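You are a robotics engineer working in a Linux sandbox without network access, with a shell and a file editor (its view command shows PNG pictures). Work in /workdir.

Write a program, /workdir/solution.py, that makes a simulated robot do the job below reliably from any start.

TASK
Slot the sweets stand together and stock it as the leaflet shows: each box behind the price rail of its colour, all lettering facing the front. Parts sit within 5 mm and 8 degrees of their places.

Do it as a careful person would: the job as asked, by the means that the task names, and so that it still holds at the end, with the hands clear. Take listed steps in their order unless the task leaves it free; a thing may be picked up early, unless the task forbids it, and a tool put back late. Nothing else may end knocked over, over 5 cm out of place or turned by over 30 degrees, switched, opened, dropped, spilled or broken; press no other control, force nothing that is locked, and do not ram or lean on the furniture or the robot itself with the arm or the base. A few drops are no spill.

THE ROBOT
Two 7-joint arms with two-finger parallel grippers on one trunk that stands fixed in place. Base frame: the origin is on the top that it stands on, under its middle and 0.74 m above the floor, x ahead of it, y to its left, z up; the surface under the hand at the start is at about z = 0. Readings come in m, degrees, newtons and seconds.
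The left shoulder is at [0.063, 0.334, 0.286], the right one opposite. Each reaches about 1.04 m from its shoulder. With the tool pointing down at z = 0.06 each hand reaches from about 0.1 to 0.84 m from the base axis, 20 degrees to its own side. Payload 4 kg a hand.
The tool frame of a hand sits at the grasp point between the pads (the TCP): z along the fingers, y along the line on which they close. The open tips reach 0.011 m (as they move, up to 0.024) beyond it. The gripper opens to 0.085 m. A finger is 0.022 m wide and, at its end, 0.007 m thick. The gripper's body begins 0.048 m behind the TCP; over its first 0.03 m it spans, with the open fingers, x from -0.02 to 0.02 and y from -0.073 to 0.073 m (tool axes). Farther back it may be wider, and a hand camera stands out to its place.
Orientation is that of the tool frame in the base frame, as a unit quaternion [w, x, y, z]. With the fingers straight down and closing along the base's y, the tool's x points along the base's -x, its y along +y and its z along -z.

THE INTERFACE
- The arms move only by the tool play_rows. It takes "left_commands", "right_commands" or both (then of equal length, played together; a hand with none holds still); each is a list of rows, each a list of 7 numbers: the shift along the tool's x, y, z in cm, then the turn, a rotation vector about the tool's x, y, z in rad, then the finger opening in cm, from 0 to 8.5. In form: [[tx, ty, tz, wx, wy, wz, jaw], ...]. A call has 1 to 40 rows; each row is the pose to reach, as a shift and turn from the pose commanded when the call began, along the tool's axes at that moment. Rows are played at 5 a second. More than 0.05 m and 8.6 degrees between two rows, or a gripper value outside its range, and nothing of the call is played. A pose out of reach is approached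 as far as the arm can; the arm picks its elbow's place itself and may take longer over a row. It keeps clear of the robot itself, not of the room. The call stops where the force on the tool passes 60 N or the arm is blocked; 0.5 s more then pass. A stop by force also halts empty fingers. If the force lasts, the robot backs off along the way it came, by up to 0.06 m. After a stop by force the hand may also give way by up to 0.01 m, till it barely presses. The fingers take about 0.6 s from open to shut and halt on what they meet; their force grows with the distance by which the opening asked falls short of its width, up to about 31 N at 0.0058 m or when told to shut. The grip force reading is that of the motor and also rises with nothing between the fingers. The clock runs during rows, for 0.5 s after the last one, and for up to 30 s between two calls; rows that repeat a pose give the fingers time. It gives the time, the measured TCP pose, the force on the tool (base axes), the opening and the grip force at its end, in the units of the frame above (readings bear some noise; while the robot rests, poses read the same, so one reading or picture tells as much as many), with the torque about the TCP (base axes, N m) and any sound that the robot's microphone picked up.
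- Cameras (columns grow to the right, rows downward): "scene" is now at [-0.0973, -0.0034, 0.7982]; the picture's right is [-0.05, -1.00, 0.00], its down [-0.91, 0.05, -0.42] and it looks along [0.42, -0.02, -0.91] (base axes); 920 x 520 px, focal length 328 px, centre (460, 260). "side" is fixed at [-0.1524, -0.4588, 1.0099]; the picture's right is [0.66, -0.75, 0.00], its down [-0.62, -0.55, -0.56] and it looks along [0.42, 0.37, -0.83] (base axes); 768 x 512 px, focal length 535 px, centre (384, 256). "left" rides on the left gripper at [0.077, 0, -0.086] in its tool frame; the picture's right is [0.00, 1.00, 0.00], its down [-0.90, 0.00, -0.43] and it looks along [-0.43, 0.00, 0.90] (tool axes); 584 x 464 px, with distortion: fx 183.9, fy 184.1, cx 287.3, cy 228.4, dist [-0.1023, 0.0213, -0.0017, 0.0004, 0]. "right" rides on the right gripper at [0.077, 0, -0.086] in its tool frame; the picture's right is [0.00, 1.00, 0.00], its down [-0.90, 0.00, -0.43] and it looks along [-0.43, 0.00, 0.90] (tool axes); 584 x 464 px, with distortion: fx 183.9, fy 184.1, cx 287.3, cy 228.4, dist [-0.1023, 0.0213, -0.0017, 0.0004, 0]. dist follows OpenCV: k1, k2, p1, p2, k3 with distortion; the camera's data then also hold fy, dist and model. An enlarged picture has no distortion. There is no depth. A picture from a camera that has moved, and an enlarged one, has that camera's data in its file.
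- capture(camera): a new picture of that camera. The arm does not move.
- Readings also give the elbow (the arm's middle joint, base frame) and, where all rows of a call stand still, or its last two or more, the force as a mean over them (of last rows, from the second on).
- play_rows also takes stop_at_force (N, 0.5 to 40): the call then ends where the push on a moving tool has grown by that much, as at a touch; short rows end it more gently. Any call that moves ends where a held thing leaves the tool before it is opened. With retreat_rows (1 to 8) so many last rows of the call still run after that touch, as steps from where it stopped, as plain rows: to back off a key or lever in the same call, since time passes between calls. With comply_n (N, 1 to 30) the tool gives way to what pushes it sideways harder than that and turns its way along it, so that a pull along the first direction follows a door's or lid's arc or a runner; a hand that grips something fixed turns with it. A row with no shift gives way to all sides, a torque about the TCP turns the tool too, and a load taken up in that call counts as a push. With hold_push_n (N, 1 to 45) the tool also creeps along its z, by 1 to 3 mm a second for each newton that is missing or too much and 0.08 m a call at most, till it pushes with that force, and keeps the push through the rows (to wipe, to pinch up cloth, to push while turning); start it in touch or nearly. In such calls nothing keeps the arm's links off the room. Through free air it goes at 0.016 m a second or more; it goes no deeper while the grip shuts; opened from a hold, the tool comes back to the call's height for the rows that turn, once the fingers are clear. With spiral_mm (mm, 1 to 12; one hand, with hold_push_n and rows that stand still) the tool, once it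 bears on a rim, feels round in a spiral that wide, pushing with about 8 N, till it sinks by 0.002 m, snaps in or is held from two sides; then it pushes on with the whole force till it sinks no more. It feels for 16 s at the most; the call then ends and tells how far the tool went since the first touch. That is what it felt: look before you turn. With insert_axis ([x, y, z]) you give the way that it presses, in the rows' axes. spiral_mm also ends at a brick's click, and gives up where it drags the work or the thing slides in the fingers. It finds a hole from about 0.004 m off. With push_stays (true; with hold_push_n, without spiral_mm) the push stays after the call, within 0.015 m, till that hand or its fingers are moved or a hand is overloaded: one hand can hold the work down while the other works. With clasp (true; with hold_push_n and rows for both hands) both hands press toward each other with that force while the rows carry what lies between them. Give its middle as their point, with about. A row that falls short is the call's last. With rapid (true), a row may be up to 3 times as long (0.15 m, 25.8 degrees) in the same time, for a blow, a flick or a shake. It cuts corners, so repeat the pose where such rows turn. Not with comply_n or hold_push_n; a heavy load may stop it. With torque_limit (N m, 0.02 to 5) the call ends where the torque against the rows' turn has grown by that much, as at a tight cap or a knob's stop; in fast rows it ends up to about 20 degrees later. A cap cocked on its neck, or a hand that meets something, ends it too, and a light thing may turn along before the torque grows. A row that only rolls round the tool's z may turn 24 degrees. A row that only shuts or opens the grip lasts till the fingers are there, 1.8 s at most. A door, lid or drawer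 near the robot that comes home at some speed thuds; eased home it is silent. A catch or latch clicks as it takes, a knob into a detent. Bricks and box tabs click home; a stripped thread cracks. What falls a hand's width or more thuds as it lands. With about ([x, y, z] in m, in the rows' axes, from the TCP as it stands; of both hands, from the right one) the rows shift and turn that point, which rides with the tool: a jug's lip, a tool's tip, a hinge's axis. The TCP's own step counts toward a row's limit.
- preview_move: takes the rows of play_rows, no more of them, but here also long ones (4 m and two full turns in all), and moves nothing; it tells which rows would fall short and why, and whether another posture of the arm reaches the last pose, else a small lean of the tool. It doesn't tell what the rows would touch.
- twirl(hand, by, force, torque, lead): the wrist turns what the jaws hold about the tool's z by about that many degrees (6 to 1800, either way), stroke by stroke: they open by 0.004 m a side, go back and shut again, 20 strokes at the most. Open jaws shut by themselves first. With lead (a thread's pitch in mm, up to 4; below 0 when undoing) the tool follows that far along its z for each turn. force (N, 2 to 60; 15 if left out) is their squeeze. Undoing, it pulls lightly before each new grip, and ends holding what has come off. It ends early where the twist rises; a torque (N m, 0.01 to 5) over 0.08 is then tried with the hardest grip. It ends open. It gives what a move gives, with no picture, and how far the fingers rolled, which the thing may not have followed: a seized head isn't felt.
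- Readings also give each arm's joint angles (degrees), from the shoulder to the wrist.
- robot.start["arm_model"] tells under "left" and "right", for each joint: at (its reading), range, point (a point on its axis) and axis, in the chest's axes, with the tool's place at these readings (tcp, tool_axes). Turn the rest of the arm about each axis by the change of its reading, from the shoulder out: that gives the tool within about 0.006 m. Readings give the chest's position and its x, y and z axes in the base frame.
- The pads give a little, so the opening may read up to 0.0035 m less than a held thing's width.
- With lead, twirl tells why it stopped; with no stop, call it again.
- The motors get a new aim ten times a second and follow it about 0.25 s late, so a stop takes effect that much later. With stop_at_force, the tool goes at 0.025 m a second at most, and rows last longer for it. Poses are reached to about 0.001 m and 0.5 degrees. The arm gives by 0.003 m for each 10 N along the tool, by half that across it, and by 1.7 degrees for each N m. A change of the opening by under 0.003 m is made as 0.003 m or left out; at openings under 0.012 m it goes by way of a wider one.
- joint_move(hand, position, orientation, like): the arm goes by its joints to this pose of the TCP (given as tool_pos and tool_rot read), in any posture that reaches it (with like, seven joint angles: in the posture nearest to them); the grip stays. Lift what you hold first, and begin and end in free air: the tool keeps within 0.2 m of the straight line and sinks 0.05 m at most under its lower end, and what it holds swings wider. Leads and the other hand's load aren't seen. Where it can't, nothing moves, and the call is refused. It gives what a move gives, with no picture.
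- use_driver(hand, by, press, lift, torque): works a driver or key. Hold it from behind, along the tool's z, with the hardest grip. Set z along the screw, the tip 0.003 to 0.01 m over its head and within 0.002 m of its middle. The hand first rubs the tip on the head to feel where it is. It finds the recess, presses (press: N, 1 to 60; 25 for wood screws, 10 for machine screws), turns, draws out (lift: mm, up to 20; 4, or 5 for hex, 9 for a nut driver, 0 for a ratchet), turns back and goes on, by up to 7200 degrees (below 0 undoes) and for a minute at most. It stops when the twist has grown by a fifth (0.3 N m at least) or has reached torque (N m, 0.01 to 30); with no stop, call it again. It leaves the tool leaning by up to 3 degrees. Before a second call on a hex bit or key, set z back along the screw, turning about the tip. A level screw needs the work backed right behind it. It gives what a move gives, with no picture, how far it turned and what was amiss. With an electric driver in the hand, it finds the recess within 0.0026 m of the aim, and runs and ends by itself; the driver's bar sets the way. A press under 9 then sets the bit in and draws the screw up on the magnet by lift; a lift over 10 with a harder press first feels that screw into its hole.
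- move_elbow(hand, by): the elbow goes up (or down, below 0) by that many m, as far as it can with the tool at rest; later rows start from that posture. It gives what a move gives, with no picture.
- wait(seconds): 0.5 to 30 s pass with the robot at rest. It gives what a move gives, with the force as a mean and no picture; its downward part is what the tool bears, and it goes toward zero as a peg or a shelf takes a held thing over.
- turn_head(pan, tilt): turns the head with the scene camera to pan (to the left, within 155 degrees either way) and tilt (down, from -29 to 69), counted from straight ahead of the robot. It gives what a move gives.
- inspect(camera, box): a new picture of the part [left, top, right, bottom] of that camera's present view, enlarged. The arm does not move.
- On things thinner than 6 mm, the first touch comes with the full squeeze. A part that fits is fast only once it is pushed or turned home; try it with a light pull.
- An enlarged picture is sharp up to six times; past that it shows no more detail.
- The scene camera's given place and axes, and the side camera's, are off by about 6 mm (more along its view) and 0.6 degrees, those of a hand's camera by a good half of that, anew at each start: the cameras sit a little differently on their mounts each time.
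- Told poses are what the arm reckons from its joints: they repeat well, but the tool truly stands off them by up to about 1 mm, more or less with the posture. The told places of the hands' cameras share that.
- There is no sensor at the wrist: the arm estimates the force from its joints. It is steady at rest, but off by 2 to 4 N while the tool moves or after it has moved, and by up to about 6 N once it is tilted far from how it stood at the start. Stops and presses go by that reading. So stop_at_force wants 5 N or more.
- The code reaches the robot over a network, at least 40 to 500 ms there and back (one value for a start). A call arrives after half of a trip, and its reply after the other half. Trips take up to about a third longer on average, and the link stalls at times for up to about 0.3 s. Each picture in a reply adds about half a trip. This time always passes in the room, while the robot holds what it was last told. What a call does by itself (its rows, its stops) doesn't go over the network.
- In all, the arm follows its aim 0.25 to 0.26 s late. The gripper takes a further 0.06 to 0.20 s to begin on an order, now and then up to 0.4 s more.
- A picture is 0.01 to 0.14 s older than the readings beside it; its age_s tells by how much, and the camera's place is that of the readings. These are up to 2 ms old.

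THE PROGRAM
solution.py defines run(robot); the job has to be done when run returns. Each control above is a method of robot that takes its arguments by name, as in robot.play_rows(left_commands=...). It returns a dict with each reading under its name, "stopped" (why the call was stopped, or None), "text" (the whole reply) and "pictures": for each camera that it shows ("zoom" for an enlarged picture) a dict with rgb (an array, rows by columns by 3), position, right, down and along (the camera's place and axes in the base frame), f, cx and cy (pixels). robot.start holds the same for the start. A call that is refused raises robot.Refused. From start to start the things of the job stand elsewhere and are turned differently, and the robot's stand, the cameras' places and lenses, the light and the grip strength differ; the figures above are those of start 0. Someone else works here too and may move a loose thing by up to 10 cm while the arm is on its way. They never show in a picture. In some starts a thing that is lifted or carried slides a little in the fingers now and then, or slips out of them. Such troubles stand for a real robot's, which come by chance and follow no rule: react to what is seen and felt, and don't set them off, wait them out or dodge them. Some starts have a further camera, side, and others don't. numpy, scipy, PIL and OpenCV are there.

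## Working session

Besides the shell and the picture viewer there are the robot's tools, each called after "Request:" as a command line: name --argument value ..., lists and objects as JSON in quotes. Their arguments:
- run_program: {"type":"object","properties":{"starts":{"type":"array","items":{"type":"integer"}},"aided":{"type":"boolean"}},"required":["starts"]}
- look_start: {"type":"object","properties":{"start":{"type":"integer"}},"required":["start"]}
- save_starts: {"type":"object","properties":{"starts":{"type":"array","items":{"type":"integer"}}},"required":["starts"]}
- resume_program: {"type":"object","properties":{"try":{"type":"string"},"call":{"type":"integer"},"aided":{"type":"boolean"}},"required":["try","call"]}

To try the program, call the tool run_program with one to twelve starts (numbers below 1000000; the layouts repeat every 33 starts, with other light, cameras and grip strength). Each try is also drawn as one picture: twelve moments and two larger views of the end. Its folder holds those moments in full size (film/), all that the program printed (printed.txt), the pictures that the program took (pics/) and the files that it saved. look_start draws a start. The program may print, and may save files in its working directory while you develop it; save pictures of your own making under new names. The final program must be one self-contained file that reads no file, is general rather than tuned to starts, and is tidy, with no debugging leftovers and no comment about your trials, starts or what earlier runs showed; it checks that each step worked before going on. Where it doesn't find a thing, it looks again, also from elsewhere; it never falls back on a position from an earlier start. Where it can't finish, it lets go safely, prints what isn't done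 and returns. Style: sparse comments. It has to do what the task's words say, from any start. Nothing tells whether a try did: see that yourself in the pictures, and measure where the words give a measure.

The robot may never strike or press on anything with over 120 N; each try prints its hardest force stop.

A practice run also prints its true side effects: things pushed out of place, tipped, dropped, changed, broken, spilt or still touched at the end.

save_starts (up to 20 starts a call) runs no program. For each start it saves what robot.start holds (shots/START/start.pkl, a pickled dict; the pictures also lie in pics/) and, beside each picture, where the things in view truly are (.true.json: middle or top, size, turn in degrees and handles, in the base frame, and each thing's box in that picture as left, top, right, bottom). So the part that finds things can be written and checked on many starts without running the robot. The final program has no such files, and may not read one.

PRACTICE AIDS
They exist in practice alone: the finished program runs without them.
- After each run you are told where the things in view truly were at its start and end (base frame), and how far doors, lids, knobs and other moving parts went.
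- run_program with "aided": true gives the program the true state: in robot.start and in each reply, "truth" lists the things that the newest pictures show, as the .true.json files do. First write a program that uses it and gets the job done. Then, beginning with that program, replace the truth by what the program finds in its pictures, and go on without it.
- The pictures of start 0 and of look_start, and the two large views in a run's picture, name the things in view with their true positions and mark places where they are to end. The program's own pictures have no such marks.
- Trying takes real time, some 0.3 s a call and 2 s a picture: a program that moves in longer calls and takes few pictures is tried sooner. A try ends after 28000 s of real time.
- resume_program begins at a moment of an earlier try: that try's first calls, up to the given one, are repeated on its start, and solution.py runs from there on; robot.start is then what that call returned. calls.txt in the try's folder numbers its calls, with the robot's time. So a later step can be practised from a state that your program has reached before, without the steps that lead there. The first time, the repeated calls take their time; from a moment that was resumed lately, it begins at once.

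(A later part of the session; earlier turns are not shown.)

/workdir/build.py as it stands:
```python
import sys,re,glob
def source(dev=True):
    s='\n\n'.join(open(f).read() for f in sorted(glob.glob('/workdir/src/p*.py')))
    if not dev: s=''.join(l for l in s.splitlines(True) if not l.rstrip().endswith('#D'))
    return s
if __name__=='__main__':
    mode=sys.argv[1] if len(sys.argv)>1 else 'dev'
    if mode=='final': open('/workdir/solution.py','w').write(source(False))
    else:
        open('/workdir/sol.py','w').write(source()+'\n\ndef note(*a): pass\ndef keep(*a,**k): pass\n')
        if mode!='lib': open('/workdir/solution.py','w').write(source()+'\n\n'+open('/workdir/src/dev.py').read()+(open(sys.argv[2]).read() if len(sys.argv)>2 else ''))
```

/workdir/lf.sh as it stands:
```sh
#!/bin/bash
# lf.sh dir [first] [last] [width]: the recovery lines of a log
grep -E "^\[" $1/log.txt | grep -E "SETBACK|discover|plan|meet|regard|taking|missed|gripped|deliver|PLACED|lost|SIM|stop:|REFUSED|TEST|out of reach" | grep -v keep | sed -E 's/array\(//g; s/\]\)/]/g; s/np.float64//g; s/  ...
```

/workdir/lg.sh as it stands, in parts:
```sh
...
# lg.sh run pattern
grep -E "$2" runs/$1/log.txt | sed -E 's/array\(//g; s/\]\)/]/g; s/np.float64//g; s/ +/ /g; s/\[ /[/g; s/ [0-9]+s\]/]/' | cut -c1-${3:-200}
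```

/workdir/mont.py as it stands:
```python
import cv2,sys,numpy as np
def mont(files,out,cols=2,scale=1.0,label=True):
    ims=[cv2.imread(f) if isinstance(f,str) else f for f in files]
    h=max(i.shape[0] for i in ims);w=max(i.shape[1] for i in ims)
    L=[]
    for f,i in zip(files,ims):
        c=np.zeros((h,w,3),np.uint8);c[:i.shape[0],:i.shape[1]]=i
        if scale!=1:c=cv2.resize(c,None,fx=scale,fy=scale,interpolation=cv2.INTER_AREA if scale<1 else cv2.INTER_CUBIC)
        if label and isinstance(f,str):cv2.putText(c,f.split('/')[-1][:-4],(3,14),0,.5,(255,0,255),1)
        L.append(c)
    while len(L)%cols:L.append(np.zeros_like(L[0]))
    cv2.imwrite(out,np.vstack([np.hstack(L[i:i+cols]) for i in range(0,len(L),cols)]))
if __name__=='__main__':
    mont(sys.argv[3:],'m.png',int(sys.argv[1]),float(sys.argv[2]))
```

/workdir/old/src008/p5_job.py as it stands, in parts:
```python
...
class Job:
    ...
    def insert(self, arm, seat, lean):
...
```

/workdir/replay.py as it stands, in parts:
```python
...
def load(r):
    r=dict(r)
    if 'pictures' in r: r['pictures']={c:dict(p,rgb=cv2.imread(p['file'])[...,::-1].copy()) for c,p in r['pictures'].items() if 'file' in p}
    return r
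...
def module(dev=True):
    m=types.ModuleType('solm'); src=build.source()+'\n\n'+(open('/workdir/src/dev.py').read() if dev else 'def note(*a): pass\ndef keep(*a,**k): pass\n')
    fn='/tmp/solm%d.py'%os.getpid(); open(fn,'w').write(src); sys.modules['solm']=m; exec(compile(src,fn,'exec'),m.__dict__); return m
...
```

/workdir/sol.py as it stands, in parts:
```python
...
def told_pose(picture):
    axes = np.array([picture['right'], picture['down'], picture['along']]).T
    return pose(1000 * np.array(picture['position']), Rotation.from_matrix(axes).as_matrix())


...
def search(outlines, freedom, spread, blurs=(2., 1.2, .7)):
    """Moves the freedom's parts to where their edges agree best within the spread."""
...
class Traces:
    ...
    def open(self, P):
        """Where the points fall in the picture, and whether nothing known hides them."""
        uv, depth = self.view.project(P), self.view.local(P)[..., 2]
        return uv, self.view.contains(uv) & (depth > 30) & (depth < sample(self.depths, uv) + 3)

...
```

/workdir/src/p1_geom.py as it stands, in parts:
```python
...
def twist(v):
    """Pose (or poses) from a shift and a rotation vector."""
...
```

```bash
cd /workdir && cat > /tmp/cal.py <<'EOF'
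import glob,re,numpy as np
np.set_printoptions(suppress=True,precision=2,linewidth=200)
for d in sorted(glob.glob('runs/0*/log.txt')):
    r={}
    for l in open(d):
        m=re.search(r'calibration (left|right) \[(.*?)\] \[(.*?)\] ([\d.]+)',l)
        if m: r[m[1]]=(np.array(m[2].split(),float),np.array(m[3].split(),float),float(m[4]))
    if len(r)==2:
        L,R=r['left'],r['right']
        print(d[5:-8].ljust(13),'L',L[1][[0,1,5]],'R-L',(R[1]-L[1])[[0,1,5]],'Ryaw',R[1][5],L[2],R[2],'offL',L[0],'offR',R[0])
EOF
python3 /tmp/cal.py | tail -42 | cut -c1-200
```

```text
010_start33   L [366.65 -41.17  -0.15] R-L [1.72 1.52 0.8 ] Ryaw 0.65 0.8 1.3 offL [ 0.18  4.03  1.99 -0.55  0.25  0.19] offR [ 3.07 -1.78 -4.14 -0.35  0.12 -0.63]
010_start35   L [ 417.47 -140.93   -0.11] R-L [-1.27  0.52  0.03] Ryaw -0.08 0.9 0.9 offL [ 2.27  0.69 -2.86  0.12 -0.37  0.14] offR [ 3.91  0.23 -3.44 -0.   -0.06  0.1 ]
010_start36   L [ 418.14 -239.83    0.26] R-L [-2.92  0.86 -0.71] Ryaw -0.45 0.7 1.5 offL [-0.85  3.19  5.41  0.03  0.15 -0.03] offR [ 1.07  0.53  1.97 -0.66  0.56  0.47]
010_start37   L [417.02 159.82  -0.29] R-L [-0.95  0.08  0.37] Ryaw 0.08 0.9 0.5 offL [ 0.96  0.39  6.2   0.38 -0.13 -0.03] offR [ 1.61 -2.05 -0.67  0.08 -0.03  0.04]
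010_start38   L [ 416.92 -241.03   -0.08] R-L [-0.04  0.51  0.08] Ryaw -0.0 0.9 0.6 offL [-1.19 -1.02 -4.67  0.15  0.22 -0.07] offR [-2.5  -1.07 -0.4   0.66 -0.24 -0.05]
010_start39   L [ 365.93 -191.25   -0.14] R-L [0.11 0.36 0.4 ] Ryaw 0.26 0.7 0.8 offL [ 1.9  -0.29 -4.35 -0.    0.3   0.12] offR [-0.06  3.    3.65  0.3  -0.16 -0.15]
010_start40   L [417.25  59.1   -0.11] R-L [-0.33  0.92  0.1 ] Ryaw -0.01 0.8 1.0 offL [-0.95 -1.14  1.8   0.38  0.22  0.12] offR [ 1.38  0.55 -1.26  0.11  0.74 -0.  ]
010_start41   L [ 416.47 -139.72   -0.07] R-L [-0.38 -0.74 -0.2 ] Ryaw -0.27 1.0 0.4 offL [-0.25  1.08 -2.7  -0.02  0.21 -0.2 ] offR [2.54 0.69 3.04 0.32 0.27 0.13]
010_start42   L [417.89 159.58  -0.19] R-L [-2.29  0.29  0.63] Ryaw 0.44 0.9 0.9 offL [-4.02  4.01 -0.93  0.07 -0.39  0.38] offR [ 1.19  1.56  4.34 -0.05  0.22 -0.31]
010_start44   L [417.66  60.12  -0.2 ] R-L [ 0.33 -0.77  0.43] Ryaw 0.23 0.3 1.3 offL [  2.56  -3.45 -10.15  -0.27  -0.15   0.01] offR [ 2.32  0.45  6.35 -0.25  0.21 -0.3 ]
010_start46   L [369.42 -89.66   0.16] R-L [-2.82 -0.13  0.5 ] Ryaw 0.66 1.3 0.5 offL [ 2.44 -0.05 -2.62  0.1   0.19  0.02] offR [  1.16  -1.58 -10.93   0.26   0.04  -0.23]
010_start48   L [418.22  60.59   0.03] R-L [-1.16 -1.17  0.6 ] Ryaw 0.63 0.7 1.1 offL [ 2.98 -0.98 -4.72  0.12  0.01  0.39] offR [-0.9   0.16 -8.66  0.23 -0.1  -0.33]
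011_start33   L [366.6  -41.13  -0.02] R-L [1.94 0.89 0.66] Ryaw 0.64 0.9 1.8 offL [-0.16  3.97  2.03 -0.56  0.34  0.09] offR [ 3.37 -1.66 -4.16 -0.36  0.14 -0.63]
011_start35   L [ 417.56 -141.05    0.05] R-L [-1.01  0.74 -0.13] Ryaw -0.08 0.9 0.4 offL [ 1.85  0.9  -2.7   0.17 -0.25  0.  ] offR [ 4.13 -0.06 -3.68 -0.02 -0.07  0.07]
011_start36   L [ 418.1  -239.78    0.28] R-L [-2.99  0.79 -0.68] Ryaw -0.4 0.9 1.0 offL [-0.59  3.01  5.26  0.01  0.13 -0.06] offR [ 1.18  0.58  1.94 -0.68  0.59  0.43]
011_start37   L [417.07 159.81  -0.29] R-L [-1.12  0.1   0.34] Ryaw 0.05 1.0 0.8 offL [ 0.8   0.29  6.08  0.35 -0.1  -0.02] offR [ 1.33 -1.83 -0.7   0.09  0.    0.08]
011_start38   L [ 417.01 -241.05   -0.01] R-L [-0.48  0.29 -0.13] Ryaw -0.14 1.0 0.7 offL [-1.18 -0.94 -4.91  0.15  0.26 -0.18] offR [-2.29 -0.72 -0.44  0.65 -0.34  0.08]
011_start39   L [ 365.9  -191.26   -0.11] R-L [0.75 0.81 0.46] Ryaw 0.35 0.6 1.0 offL [ 1.83 -0.32 -4.28  0.    0.32  0.09] offR [-0.19  2.54  3.61  0.34 -0.13 -0.23]
011_start40   L [417.24  59.12  -0.12] R-L [-0.31  0.87  0.17] Ryaw 0.05 0.8 1.0 offL [-0.78 -1.11  1.69  0.37  0.22  0.14] offR [ 1.53  0.56 -1.44  0.13  0.76 -0.05]
011_start41   L [ 416.3  -139.74   -0.16] R-L [-0.31  0.08  0.05] Ryaw -0.11 0.7 0.5 offL [ 0.01  1.06 -2.59 -0.03  0.15 -0.13] offR [ 1.77  0.69  3.07  0.35  0.33 -0.02]
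011_start42   L [417.74 159.63  -0.18] R-L [-2.32  0.21  0.46] Ryaw 0.28 1.2 0.7 offL [-4.07  3.97 -0.94  0.07 -0.39  0.36] offR [ 0.67  2.02  4.42  0.    0.21 -0.15]
011_start44   L [417.75  60.24  -0.19] R-L [ 0.12 -0.69  0.4 ] Ryaw 0.21 0.5 1.3 offL [  2.56  -3.3  -10.25  -0.25  -0.15  -0.02] offR [ 2.15  0.57  6.21 -0.23  0.21 -0.28]
011_start46   L [369.38 -89.87   0.1 ] R-L [-2.95  0.06  0.6 ] Ryaw 0.7 0.9 0.5 offL [ 2.69  0.05 -2.65  0.09  0.15  0.07] offR [  0.99  -1.53 -10.88   0.24   0.04  -0.26]
011_start48   L [418.36  60.56   0.14] R-L [-1.19 -1.06  0.55] Ryaw 0.69 0.4 1.0 offL [ 2.66 -1.16 -4.53  0.13  0.06  0.32] offR [-0.94  0.17 -8.69  0.25 -0.05 -0.37]
012_start66   L [367.85 -40.52  -0.16] R-L [-0.47  2.14  0.27] Ryaw 0.11 1.1 0.6 offL [-1.31 -1.32 -4.88  0.61 -0.37 -0.06] offR [ 3.82  1.93 -3.31  0.13  0.18 -0.21]
012_start69   L [ 416.3  -239.86    0.09] R-L [ 0.58 -0.54 -0.11] Ryaw -0.02 0.5 0.6 offL [-0.04  0.53 -5.03 -0.11 -0.01  0.18] offR [-0.13  4.1   2.6  -0.24 -0.02  0.12]
012_start73   L [417.71  59.13  -0.28] R-L [-0.85  1.    0.38] Ryaw 0.1 0.9 0.6 offL [ 1.38 -0.12  3.36 -0.25 -0.11 -0.51] offR [-1.19  3.2   2.6  -0.37 -0.29 -0.23]
012_start77   L [417.23  59.82  -0.16] R-L [-0.43  0.    0.44] Ryaw 0.28 0.6 0.7 offL [ 2.7  -1.12 -2.84 -0.05 -0.01 -0.07] offR [-3.56 -0.06 -2.75  0.1   0.2  -0.22]
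013_start67   L [ 368.03 -190.47   -0.16] R-L [-3.25  2.83 -0.85] Ryaw -1.01 0.8 2.6 offL [-1.54 -0.59 -2.16 -0.25  0.06 -0.28] offR [-5.61 -1.    3.32 -0.03  0.38  0.53]
013_start68   L [ 417.42 -139.36   -0.01] R-L [-0.19 -0.73  0.11] Ryaw 0.1 0.6 0.7 offL [-3.18 -1.67  3.68 -0.28  0.2   0.03] offR [ 2.75  2.75  4.4   0.2  -0.    0.11]
013_start70   L [416.98 160.61  -0.28] R-L [ 0.57 -0.32  0.68] Ryaw 0.4 1.5 1.0 offL [-0.6  -1.9  -0.25  0.14  0.08  0.15] offR [-0.5   2.96 -4.01  0.01  0.27 -0.31]
013_start71   L [ 416.44 -238.84    0.06] R-L [ 1.42 -1.72 -0.15] Ryaw -0.09 0.6 0.5 offL [-0.04  0.97 -1.58  0.43  0.19 -0.2 ] offR [ 2.14  1.24  3.72 -0.43 -0.04 -0.26]
013_start72   L [ 366.58 -189.26    0.32] R-L [ 1.24 -0.48 -0.24] Ryaw 0.08 1.3 0.8 offL [-1.79  1.97  2.31  0.52  0.29 -0.21] offR [-1.47  0.61 -3.57 -0.21 -0.16  0.09]
013_start74   L [ 415.94 -139.77    0.02] R-L [ 0.78  0.14 -0.05] Ryaw -0.03 0.7 0.7 offL [-3.92  1.46  2.73  0.01  0.03  0.17] offR [ 0.92 -0.26 -4.33  0.15  0.09  0.09]
```

```bash
cd /workdir && for s in 68 70 71; do echo == $s; ./lf.sh runs/013_start$s 1 400 150 | grep -vE "discover|gripped|deliver" | head -48; done
```

```text
== 68
[28] plan left side right cost 4.8 at [438 -454 6 0 0 -69] G [23 0 99] [0.26 0 -0.97] [-1 0 -0.3] 8 24 0 25 
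[49] PLACED left side [0.26 0.56 -0.31 -0.03 -0.24 0.12] 0.91
[49] plan right side right cost 6.7 at [395 -470 6 -0 0 -69] G [28 0 101] [0.26 0 -0.97] [-1 0 -0.3] 8 24 0 25 
[59] TEST drop tan side 0.56 [423 -354 167]
[61] SETBACK the tan side slipped out of the right hand
[63] lost tan side [430 -352 172]
[78] plan right side right cost 16.2 at [441 -351 4 -86 33 -33] G [91 -20 125] [0 1 0] [0 0 1] 22 36 0 25 RELAY
[87] meet 52 3.1 [12 27 0 98 -52 81 42] [-31 46 -65 79 -21 91 142]
[91] taking [22 0 99] [0.5 0 -0.87] [-0.9 0 -0.5] 8
[93] regard [0.15 0.45 -0.73 0.02 -0.22 -0.08] [1.07 -0.97 0.11 -0.06 0.08 0.06] [0.78 85.37 0.91 223.42]
[113] PLACED right side [0.61 0.1 0.03 0.06 -0.31 0.08] 0.86
[117] plan lowest shelf right cost 2.6 at [331 181 13 0 0 -12] G [0 0 18] [0 0 -1] [0 1 0] 56 70 0 25 
[126] TEST drop white shelf 0.0 [329 182 78]
[128] SETBACK the white shelf slipped out of the right hand
[130] lost white shelf [322 178 83]
[146] plan lowest shelf right cost 2.6 at [322 179 12 -0 -0 -12] G [0 0 18] [0 0 -1] [0 1 0] 56 70 0 25 
[166] PLACED lowest shelf [0.03 -0.31 0.03 0.04 0.09 0.16] 0.99
[168] plan middle shelf right cost 3.9 at [127 172 2 -1 -1 106] G [0 0 22] [0 0 -1] [0 1 0] 56 70 0 25 
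[188] PLACED middle shelf [-0.03 0.22 -0.04 -0.06 -0.06 0.19] 0.98
[188] plan top shelf right cost 7.1 at [470 135 4 4 -1 7] G [0 0 22] [0 0 -1] [0 1 0] 56 64 0 25 
[210] PLACED top shelf [0.15 0.23 -0.03 -0.04 -0.05 0.07] 0.99
[210] plan header right cost 4.2 at [356 -486 6 0 -1 21] G [0 0 52] [0 0 -1] [0 1 0] 5 22 0 25 
[220] TEST drop yellow header 0.43 [430 -426 230]
[222] SETBACK the yellow header slipped out of the right hand
[224] lost yellow header [423 -430 234]
[239] plan header right cost 12.6 at [424 -427 19 10 -90 10] G [16 -24 31] [-1 0 0] [0 1 0] 62 76 0 25 RELAY
[248] meet 80 1.2 [15 13 0 108 -51 74 6] [1 9 0 97 -45 85 -5]
[251] taking [0 30 52] [0 0 -1] [0 1 0] 5
[253] regard [0.48 0.24 1.06 -0.91 0.21 -0.12] [-0.54 0.14 -1.54 -0.05 -0.04 -0.01] [0.77 34.6 0.79 32.4 ]
[271] PLACED header [1.27 -0.36 -0.66 0.04 -1.16 0.17] 0.94
[273] plan blue rail right cost 11.4 at [231 -534 10 0 -0 21] G [0 -6 38] [0 0.26 -0.97] [0 -1 -0.3] 4 20 4 25 
[283] TEST drop blue rail 0.28 [318 -499 116]
[285] SETBACK the blue rail slipped out of the right hand
[287] lost blue rail [316 -497 121]
[303] plan green rail right cost 13.6 at [314 -500 9 -0 1 21] G [0 -6 38] [0 0.26 -0.97] [0 -1 -0.3] 4 14 0 25 
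[322] PLACED green rail [0.08 0.25 -0.75 -0.12 0.77 -0.06] 0.88
[322] plan red rail right cost 17.2 at [270 -516 8 -0 1 21] G [0 -6 38] [0 0.26 -0.97] [0 -1 -0.3] 4 20 0 25 
[342] PLACED red rail [-0.42 -0.38 -1 -0.11 1.01 -0.12] 0.83
[342] SETBACK there is no way to bring the blue rail to its place
[345] SETBACK there is no way to bring the blue rail to its place
[347] SETBACK there is no way to bring the blue rail to its place
[349] SETBACK there is no way to bring the blue rail to its place
[351] SETBACK there is no way to bring the blue rail to its place
[353] SETBACK there is no way to bring the blue rail to its place
[355] SETBACK there is no way to bring the blue rail to its place
[357] SETBACK there is no way to bring the blue rail to its place
== 70
[27] plan left side right cost 5.6 at [468 -165 6 0 0 -79] G [23 0 99] [0.26 0 -0.97] [-1 0 -0.3] 8 24 0 25 
[38] TEST drop tan side 0.58 [500 14 255]
[40] SETBACK the tan side slipped out of the right hand
[42] lost tan side [505 33 260]
[96] lost green rail [339 -191 22]
[96] lost blue rail [252 -208 23]
[122] SETBACK a tan side is not to be found
[201] lost red rail [296 -200 21]
[201] lost green rail [339 -191 22]
[201] lost blue rail [253 -208 22]
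[227] SETBACK a tan side is not to be found
[249] lost green box [176 241 28]
[322] SETBACK no free way for the right arm
[322] SETBACK no free way for the right arm
[322] SETBACK no free way for the right arm
[322] SETBACK no free way for the right arm
[322] SETBACK no free way for the right arm
[322] SETBACK no free way for the right arm
[322] SETBACK no free way for the right arm
== 71
[28] plan left side right cost 4.9 at [362 -589 6 0 0 -99] G [23 0 99] [0.26 0 -0.97] [-1 0 -0.3] 8 24 0 25 
[47] PLACED left side [0.01 0.59 -0.34 0.29 0.05 0.04] 0.76
[47] plan right side right cost 9.3 at [319 -582 5 0 0 -99] G [28 0 101] [0.26 0 -0.97] [-1 0 -0.3] 8 24 0 25 
[57] TEST drop tan side 0.43 [365 -507 156]
[59] SETBACK the tan side slipped out of the right hand
[61] lost tan side [361 -500 161]
[74] lost blue rail [145 -555 23]
[89] plan right side right cost 20.1 at [359 -491 19 -48 31 -61] G [91 -20 125] [0 1 0] [0 0 1] 22 36 0 25 RELAY
[98] meet 60 3.0 [19 2 0 121 -59 43 60] [-22 -6 -20 110 -47 82 -156]
[100] taking [17 0 95] [0.71 0 -0.71] [-0.7 0 -0.7] 8
[102] regard [0.01 0.59 -1.12 -0.37 -0.14 0.06] [-0.19 -0.97 -0.1 -0.09 0.09 -0.09] [0.72 66.26 0.86 176.1 ]
[110] REFUSED joint_move it found no way there; nothing moved
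[111] REFUSED joint_move it found no way there; nothing moved
[123] PLACED right side [-0.28 -0 0.03 0.03 0.06 -0.12] 0.82
[127] plan lowest shelf left cost 6.2 at [232 53 11 -1 -0 0] G [0 0 18] [0 0 -1] [0 -1 0] 56 70 0 25 
[147] PLACED lowest shelf [-0.39 -0.73 0.55 -0.09 0.06 -0.04] 0.99
[147] plan middle shelf left cost 7.2 at [444 49 0 -0 0 177] G [0 0 22] [0 0 -1] [0 1 0] 56 70 0 25 
[172] PLACED middle shelf [-0.77 -0.77 0.29 0.07 -0.07 -0.01] 0.99
[172] plan top shelf right cost 7.3 at [130 145 10 -1 8 167] G [0 -18 18] [0 0 -1] [0 -1 0] 56 70 0 25 
[185] TEST drop white shelf 0.5 [266 -5 138]
[187] SETBACK the white shelf slipped out of the right hand
[189] lost white shelf [280 -1 143]
[202] lost green rail [232 -569 23]
[202] lost blue rail [145 -554 22]
[229] plan top shelf right cost 5.1 at [291 27 6 -6 2 66] G [0 18 22] [0 0 -1] [0 1 0] 56 70 0 25 
[252] PLACED top shelf [0.05 0.38 0.19 0.03 -0.09 -0.01] 0.98
[254] plan header right cost 3.8 at [277 -576 5 0 -1 -9] G [0 -6 51] [0 0.26 -0.97] [0 1 0.3] 5 22 0 25 
[262] TEST drop yellow header 0.0 [275 -575 98]
[264] SETBACK the yellow header slipped out of the right hand
[266] lost yellow header [273 -557 102]
[281] plan ASIDE [310 30.34 0 0 0 90 ] left cost 12.8 at [197 -390 1 0 -0 172] G [0 -6 59] [0 0.26 -0.97] [0 1 0.3] 30 44 0 25 
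[295] stop: play_rows stopped in row 7 (left hand): the force on the tool changed by as much as was asked; the commanded pose now lies on the row's li
[302] stop: play_rows stopped in row 6 (right hand): the force on the tool changed by as much as was asked; the commanded pose now lies on the row's l
[304] SETBACK there is no way to bring the header to its place
[306] lost yellow header [266 -520 31]
[321] plan ASIDE [370 0.34 0 0 0 180 ] right cost 10.6 at [257 -384 1 0 0 174] G [-11 0 47] [0.5 0 -0.87] [0.9 0 0.5] 40 54 0 25 
[334] stop: play_rows stopped in row 7 (right hand): the force on the tool changed by as much as was asked; the commanded pose now lies on the row's l
[342] stop: play_rows stopped in row 6 (right hand): the force on the tool changed by as much as was asked; the commanded pose now lies on the row's l
[344] SETBACK there is no way to bring the header to its place
[346] lost yellow header [275 -514 30]
[365] stop: play_rows stopped in row 6 (right hand): the force on the tool changed by as much as was asked; the commanded pose now lies on the row's l
[367] SETBACK there is no way to bring the header to its place
[369] lost yellow header [268 -511 29]
[382] lost red box [300 31 28]
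[401] stop: play_rows stopped in row 6 (right hand): the force on the tool changed by as much as was asked; the commanded pose now lies on the row's l
[403] SETBACK there is no way to bring the header to its place
[405] lost yellow header [261 -509 29]
[424] stop: play_rows stopped in row 6 (right hand): the force on the tool changed by as much as was asked; the commanded pose now lies on the row's l
```

```bash
cd /workdir && ls runs/013_start68/ | grep -E "_(29|30)[0-9]_" ; grep -E "^\[(29|30)[0-9] " runs/013_start68/log.txt | sed -E 's/array\(//g; s/\]\)/]/g; s/np.float64//g; s/ +/ /g' | cut -c1-200 | grep -E "discover|track"; python3 mont.py 3 .9 $(ls runs/013_start68/k*_discover.jpg | tail -3)
```

```text
k075_294_discover.jpg
k076_294_discover.jpg
k077_294_discover.jpg
k078_301_discover.jpg
k079_301_discover.jpg
k080_301_discover.jpg
k081_303_audit.jpg
k082_306_pick.jpg
[294 571s 1653s] discover rail blue [ 318. -493. 120.] 0.13 21
[294 571s 1655s] discover rail blue [ 340. -475. 21.] 0.84 128
[294 571s 1655s] keep 75 discover [ 328.38 -480.22 23.17 -19.7 99.94 16.25]
[294 571s 1655s] keep 76 discover [ 328.38 -480.22 23.17 -19.7 99.94 16.25]
[294 571s 1655s] keep 77 discover [ 328.38 -480.22 23.17 -19.7 99.94 16.25]
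[301 589s 1692s] discover rail blue [ 339. -476. 18.] 0.72 115
[301 589s 1694s] discover rail blue [ 339. -476. 18.] 0.7 111
[301 589s 1696s] discover rail blue [ 338. -476. 20.] 0.89 127
[301 589s 1696s] keep 78 discover [ 326.61 -481.05 17.23 -15.52 78.2 18.61]
[301 589s 1696s] keep 79 discover [ 326.61 -481.05 17.23 -15.52 78.2 18.61]
[301 589s 1696s] keep 80 discover [ 326.61 -481.05 17.23 -15.52 78.2 18.61]
[301 589s 1696s] track red rail [ 1. 31.09] [ 0.37 -2.25 -0.01 -0. -0.42 -0.23]
[301 589s 1696s] track green rail [ 0.96 33.66] [ 1.76 0.69 -0.57 -0.1 1.47 0.18]
[301 589s 1696s] track red box [ 0.96 52. ] [ 0.11 -0.13 0.04 -0.04 -0.01 -0.04]
[301 589s 1696s] track red box [ 0.91 49.39] [ 0.06 -0.01 0. -0.05 0. -0.06]
[301 589s 1696s] track red box [ 0.8 43.42] [ 0.04 -0.07 0.14 0.09 0.01 -1.03]
[301 589s 1696s] track green box [ 1. 54.] [-0.02 0.06 -0.08 0.05 0.04 0.17]
[301 589s 1696s] track green box [ 1. 26.] [-0.57 -1.62 0.25 -0. -0.04 -0.44]
[301 589s 1696s] track blue box [ 0.92 49.77] [ 2.98 4.87 -0.27 0.02 0.01 -0.74]
[301 589s 1696s] track blue box [ 0.75 23.22] [ 0.68 0.41 0.13 -0.2 0.01 0.26]
[301 589s 1696s] track blue box [ 0.72 38.95] [ 0.89 -0.05 0.22 0.04 0.09 -0.11]
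[306 606s 1737s] track green rail [ 0.89 41. ] [-0.56 1.42 -0.21 0.01 -0.05 -0.08]
[306 606s 1737s] track red rail [ 0.93 31.95] [-0.66 2.87 -0.64 -0.07 0.18 -0.13]
[306 606s 1737s] track blue rail [ 0.72 26.4 ] [ 0.13 0.53 0.08 -0.34 0.01 0.08]
```

View /workdir/m.png

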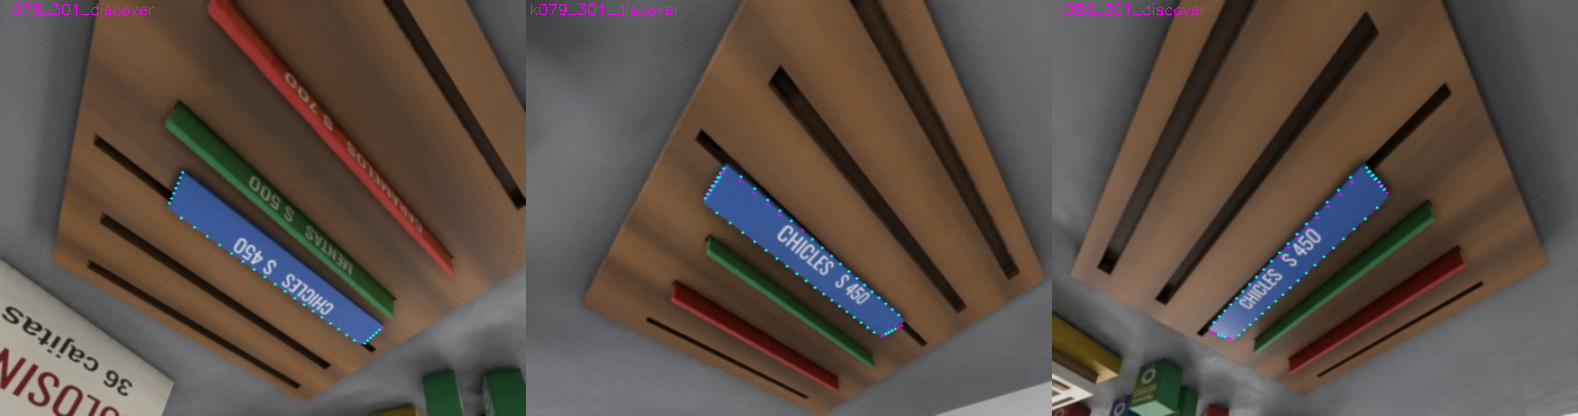

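```bash
cd /workdir && cat > kview.py <<'EOF'
"""views rebuilt from the kept jpgs of a run"""
import pickle,glob,re,cv2,numpy as np,sys
sys.path.insert(0,'/workdir')
def recs(d):
    f=open(d+'/replies.pkl','rb'); out=[]
    while True:
        try: out.append(pickle.load(f))
        except EOFError: break
    return [r for r in out if 'refused' not in r[2]]
def offsets(m,d):
    off={}
    for l in open(d+'/log.txt'):
        x=re.search(r'calibration (left|right) \[(.*?)\]',l)
        if x: off[x[1]]=m.twist(np.array(x[2].split(),float))
        x=re.search(r'\] scene [\d.]+ [\d.]+ \[(.*?)\]',l)
        if x: off['scene']=m.twist(np.array(x[1].split(),float))
    return off
def kviews(m,d,ks,call):
    R=recs(d); off=offsets(m,d)
    idx=[i for i in range(call+1) if R[i][0]=='inspect'][-len(ks):]
    out=[]
    for k,i in zip(ks,idx):
        p=dict(R[i][2]['pictures']['zoom']); im=cv2.imread(glob.glob(d+'/k%03d_*'%k)[0])
        T=m.told_pose(p)@off[R[i][1]['camera']]
        out.append((im,T,p['f'],np.array([p['cx'],p['cy']])))
    return out
EOF
cat > /tmp/t.py <<'EOF'
import sys; sys.path.insert(0,'/workdir')
import replay,kview,os,cv2,numpy as np
os.chdir('/tmp'); m=replay.module(False)
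V=kview.kviews(m,'/workdir/runs/013_start68',[78,79,80],301)
ims=[]
for z in (16,18,20):
  row=[]
  x,y=np.meshgrid(np.arange(280,400,.3),np.arange(-590,-370,.3),indexing='ij')
  g=[]
  for im,T,f,c in V:
    L=(np.dstack([x,y,np.full(x.shape,z)])-T[:3,3])@T[:3,:3]
    uv=(L[...,:2]/L[...,2:]*f+c).astype(np.float32)
    g.append(cv2.cvtColor(cv2.remap(im,uv,None,cv2.INTER_CUBIC),cv2.COLOR_BGR2GRAY))
  o=np.clip(np.dstack(g)*2.,0,255).astype(np.uint8); cv2.putText(o,'z %d'%z,(10,30),0,1,(255,255,255),2); ims.append(o)
cv2.imwrite('/workdir/m.png',np.vstack(ims))
EOF
python3 /tmp/t.py
```

```text
(no output)
```

View /workdir/m.png

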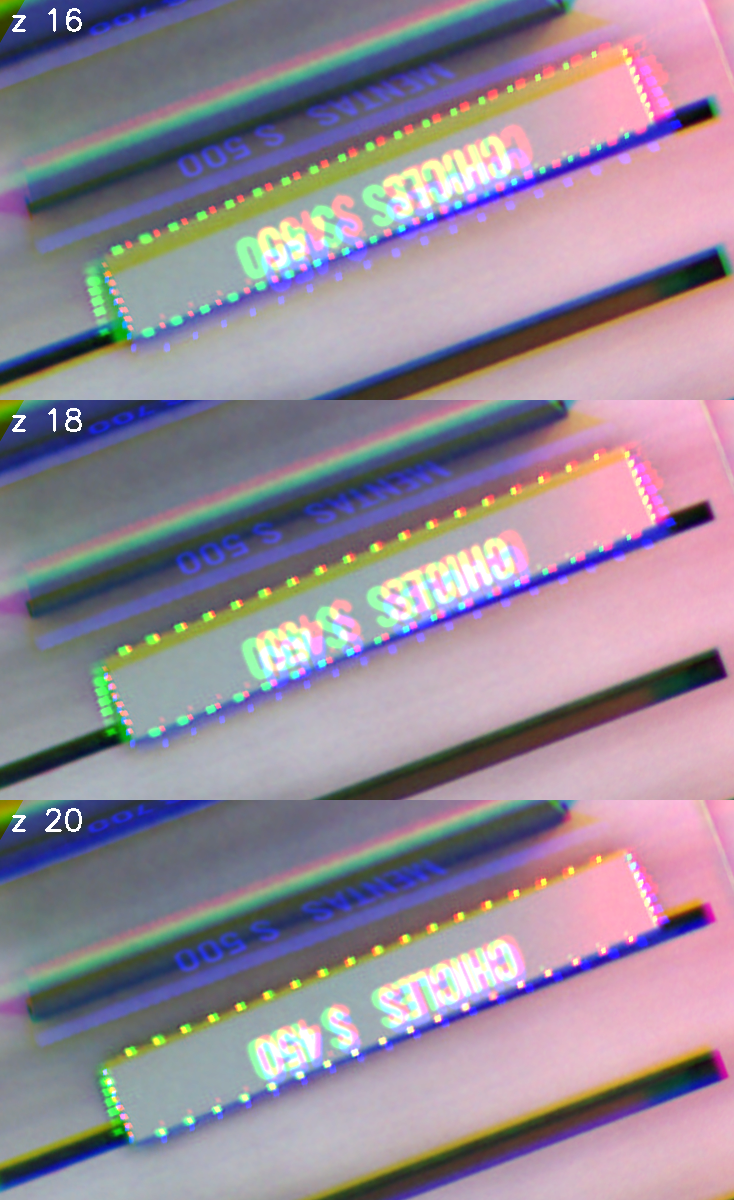

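```bash
cd /workdir && grep -E "^\[" runs/013_start70/log.txt | sed -E 's/array\(//g; s/\]\)/]/g; s/np.float64//g; s/ +/ /g' | cut -c1-160 | grep -E "discover|prop" | grep -v keep | head -42; python3 mont.py 3 .7 $(ls runs/013_start70/k*_discover.jpg | head -9)
```

```text
[27 56s 198s] prop carton [ 207.9 -359.33 0. -0. 0. 4.17] 0.55 75
[27 56s 198s] prop leaflet [121.27 355.63 -0.02 -0.15 25.54 0.69] 0.57 85
[49 111s 308s] prop carton [ 205.44 -360.18 0. 0. -0. 3.65] 0.51 130
[49 111s 308s] prop leaflet [121.91 357.83 -0.39 -0.05 29.51 0.46] 0.71 45
[49 111s 309s] discover side tan [509. 37. 258.] 0.06 28
[49 111s 313s] discover side tan [580. 70. 25.] 0.67 444
[49 111s 316s] discover side tan [474. -34. 111.] 0.08 28
[49 111s 319s] discover side tan [579. 70. 26.] 0.67 443
[49 111s 323s] discover side tan [596. 76. 9.] 0.15 79
[55 139s 378s] discover side tan [580. 68. 22.] 0.57 371
[55 139s 384s] discover side tan [580. 68. 22.] 0.56 369
[55 139s 390s] discover side tan [580. 68. 22.] 0.56 365
[55 139s 393s] discover side tan [580. 68. 22.] 0.56 370
[62 168s 450s] prop carton [ 202.48 -371.05 0. 0. 0. 1.84] 0.75 56
[62 168s 450s] prop leaflet [121.39 353.67 0.05 -0.2 23.39 0.84] 0.5 53
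[62 168s 450s] discover side tan [505. 35. 256.] 0.2 11
[62 168s 454s] discover side tan [296. 773. 108.] 0.03 20
[62 168s 457s] discover side tan [140. 434. 4.] 0.0 0
[62 168s 459s] discover side tan [-29. 405. 264.] 0.0 0
[62 168s 462s] discover side tan [346. 766. 113.] 0.1 64
[62 168s 466s] discover side tan [330. 828. 156.] 0.06 23
[62 168s 466s] discover side tan [505. 35. 255.] 0.2 11
[62 168s 470s] discover side tan [324. 782. 88.] 0.09 51
[62 168s 473s] discover side tan [-18. 704. 254.] 0.0 0
[62 168s 475s] discover side tan [-78. 109. 170.] 0.0 0
[62 168s 479s] discover side tan [294. 773. 115.] 0.04 24
[62 168s 482s] discover side tan [263. 829. 192.] 0.09 21
[69 216s 577s] prop carton [ 204.56 -359.82 0. 0. -0. 4.12] 0.54 92
[69 216s 577s] prop leaflet [115.26 354.11 -0.02 -0.21 28.85 1.11] 0.88 23
[69 216s 577s] discover side tan [505. 33. 260.] 0.0 0
[69 216s 581s] discover side tan [510. -10. 22.] 0.29 92
[69 216s 584s] discover side tan [543. -27. 15.] 0.41 106
[69 216s 587s] discover side tan [530. -44. 32.] 0.29 135
[69 216s 588s] discover side tan [505. 33. 260.] 0.0 0
[69 216s 591s] discover side tan [523. -34. 47.] 0.25 93
[69 216s 594s] discover side tan [-51. -31. 219.] 0.0 0
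[69 216s 597s] discover side tan [507. 10. 18.] 0.44 139
[69 216s 600s] discover side tan [509. -33. 41.] 0.25 87
[77 263s 689s] prop carton [ 210.14 -367.31 0. 0. -0. 3.46] 0.55 44
[77 263s 689s] prop leaflet [128.9 348.69 0.2 0.12 25.49 -0.51] 0.84 27
[77 263s 690s] discover side tan [505. 33. 260.] 0.0 0
[77 263s 693s] discover side tan [220. 487. 11.] 0.02 2
```

View /workdir/m.png

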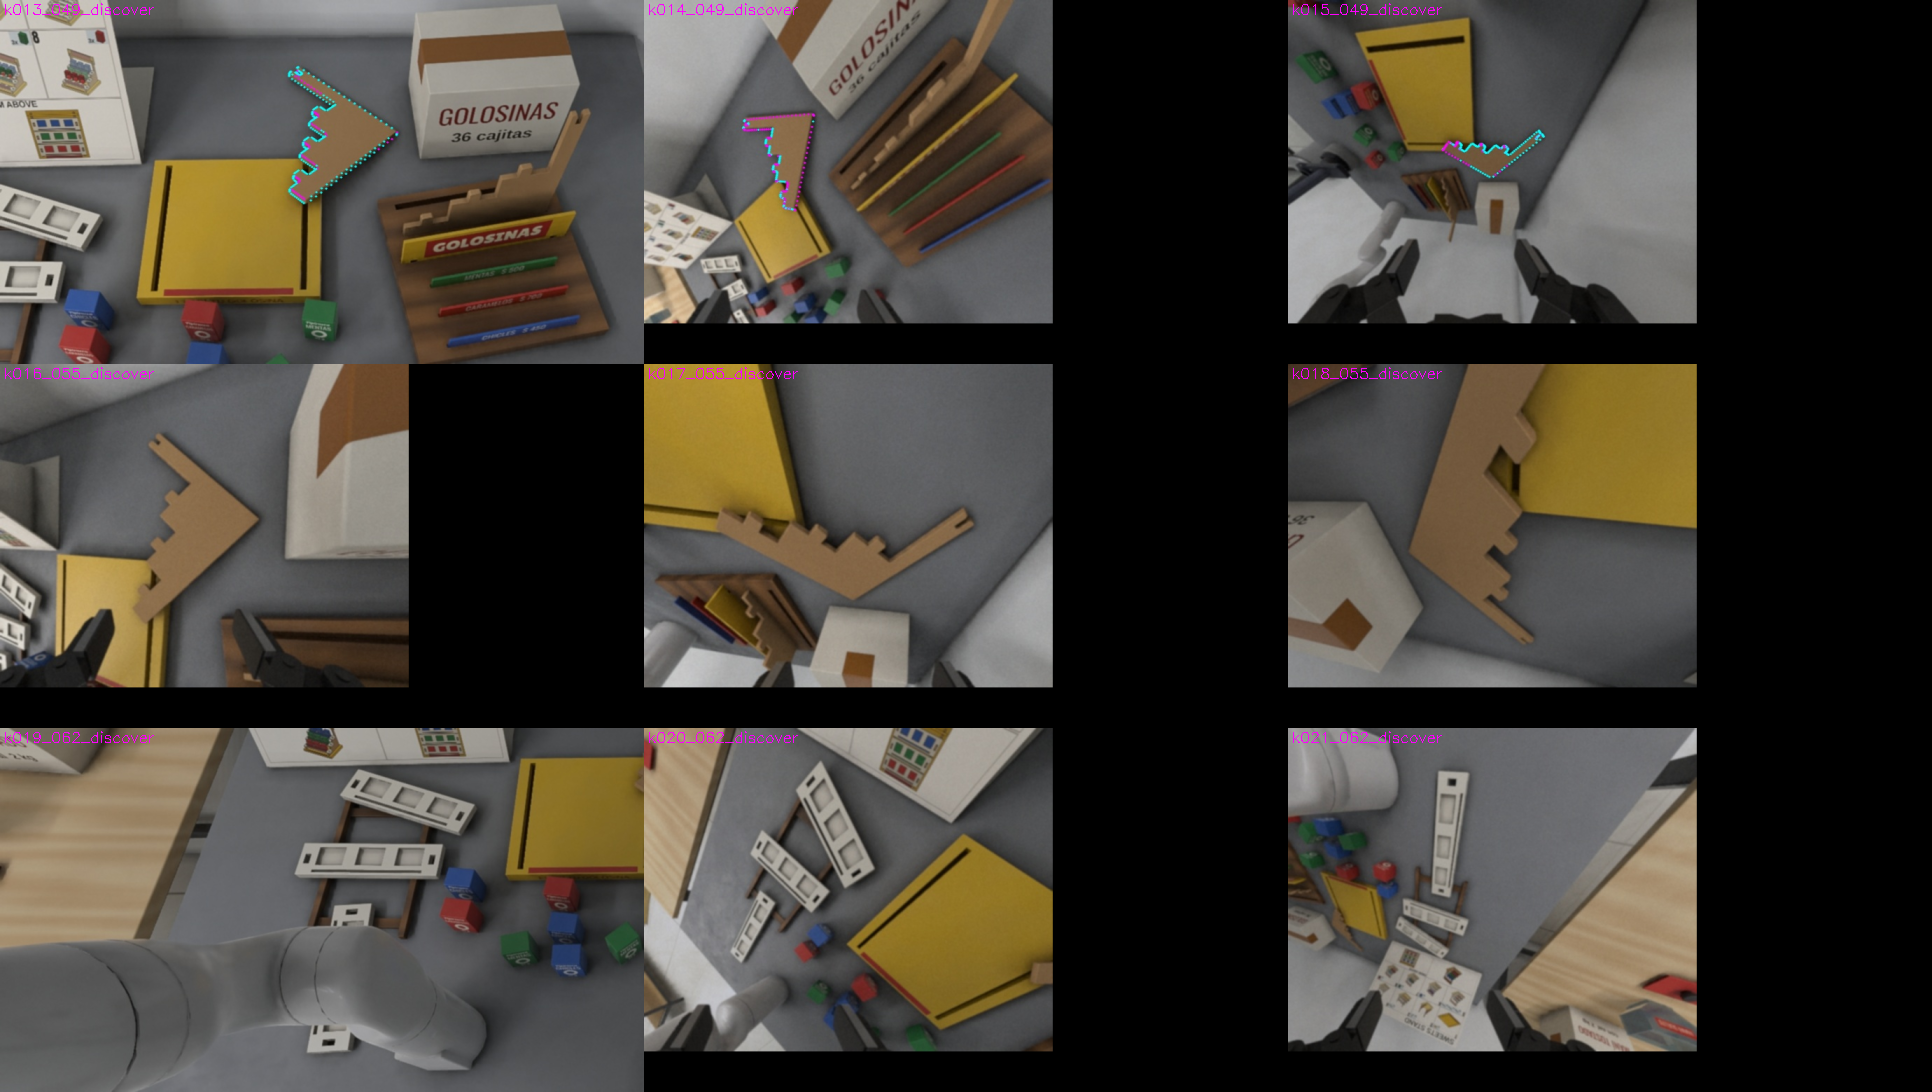

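```bash
cd /workdir && grep -E "^\[(2[6-9]|3[0-9])[0-9] " runs/013_start71/log.txt | sed -E 's/array\(//g; s/\]\)/]/g; s/np.float64//g; s/ +/ /g' | cut -c1-160 | grep -E "keep .*discover|drag" | awk '!s[$7$8$9]++' | head -30; python3 mont.py 3 .9 $(ls runs/013_start71/k*_2[78][0-9]_discover.jpg | tail -3) $(ls runs/013_start71/k*_discover.jpg | tail -3); tail -30 runs/013_start70/log.txt | cut -c1-150 | grep -v discover
```

```text
[273 546s 1429s] keep 78 discover [ 279.96 -561.51 19.1 -4.59 -67.7 -7.51]
[279 563s 1473s] keep 81 discover [ 280.97 -561.52 19.02 -4.68 -67.03 -7.34]
[297 597s 1574s] drag yellow header right [13.68 37.59 0. ] [ 258. -557. 60. -178. 0. 23.]
[303 620s 1625s] dragged [ 13.92 -36.97 1.54 -0.23 -0.17 0.03] [ 0.2 -3. 4.8]
[313 641s 1676s] keep 86 discover [ 282.66 -553.99 17.9 -5.43 -67.27 -8.04]
[319 658s 1712s] keep 89 discover [ 283.32 -553.57 18.12 -5.31 -66.53 -7.88]
[336 690s 1795s] drag yellow header right [20. 34.64 0. ] [ 261. -549. 59. -178. 0. 23.]
[343 721s 1853s] dragged [ 19.84 -34.91 2.06 -0.14 -0.06 -0.21] [-0.3 -2.6 4.8]
[353 741s 1899s] keep 94 discover [ 282.95 -554.02 17.71 -5.39 -67.39 -7.98]
[359 759s 1940s] keep 97 discover [ 282.9 -553.13 17.01 -5.51 -66.74 -7.93]
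[366 798s 2036s] dragged [ 13.23 -37.26 -0.03 -0.08 -0.06 0.24] [ 0.7 -2.6 5.9]
[376 820s 2088s] keep 101 discover [ 282.86 -553.77 17.93 -5.5 -68. -7.96]
[382 838s 2131s] keep 104 discover [ 282.93 -552.96 17.01 -5.51 -66.68 -7.92]
[389 863s 2177s] keep 108 discover [306.28 31.17 4.63 -6.33 -6.51 92.47]
[395 879s 2210s] keep 111 discover [306.94 31.54 3.73 -8.12 -8.35 90.57]
[397 885s 2243s] drag yellow header right [ 6.95 39.39 0. ] [ 260. -548. 58. -178. 0. 23.]
[322 1366s 3365s]     orient tan side [-0.18 -1.02 -0.75 -0.82]
[322 1366s 3365s]   track tan side [  0.66 108.09] [-3.28 -4.44 -0.4  -0.59 -0.37 -0.63]
[322 1366s 3365s]   track red box [ 0.86 29.98] [-0.31 -0.26  0.01  0.05  0.03 -0.08]
[322 1366s 3365s]   track red box [ 0.76 41.07] [-0.05 -0.03  0.07 -0.06 -0.01 -0.05]
[322 1366s 3365s]   track green box [ 0.83 44.79] [ 3.43 -1.19 -0.15 -0.09  0.14 -0.24]
[322 1366s 3365s]   track green box [ 0.77 41.79] [-0.57  1.99 -0.09  0.01 -0.15  0.33]
[322 1366s 3365s]   track blue box [ 0.86 43.93] [-0.17  0.02 -0.01 -0.    0.02  0.09]
[322 1366s 3365s]   track blue box [ 0.93 30.71] [ 0.05 -0.03 -0.02  0.    0.02  0.03]
[322 1366s 3365s]   track red rail [ 0.96 27.  ] [ 0.23 -0.59 -0.08  0.06 -0.12  0.04]
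[322 1366s 3365s]   track green rail [ 0.97 28.21] [ 0.01 -0.37  0.01 -0.01 -0.    0.03]
[322 1366s 3365s]   track blue rail [ 0.99 28.79] [-0.04 -0.19 -0.09  0.06  0.51  0.05]
[322 1366s 3365s]     orient tan side [-0.75 -0.82 -0.18 -1.02]
[322 1366s 3366s]     orient tan side [-0.18 -1.02 -0.75 -0.82]
[322 1366s 3366s]     orient tan side [-0.18 -1.02 -0.75 -0.82]
[322 1366s 3366s] SETBACK no free way for the right arm
[322 1366s 3367s] SETBACK no free way for the right arm
[322 1366s 3367s] SETBACK no free way for the right arm
[322 1366s 3368s] SETBACK no free way for the right arm
[322 1366s 3368s] SETBACK no free way for the right arm
[322 1366s 3369s] SETBACK no free way for the right arm
[322 1366s 3369s] SETBACK no free way for the right arm
[322 1366s 3370s] end
```

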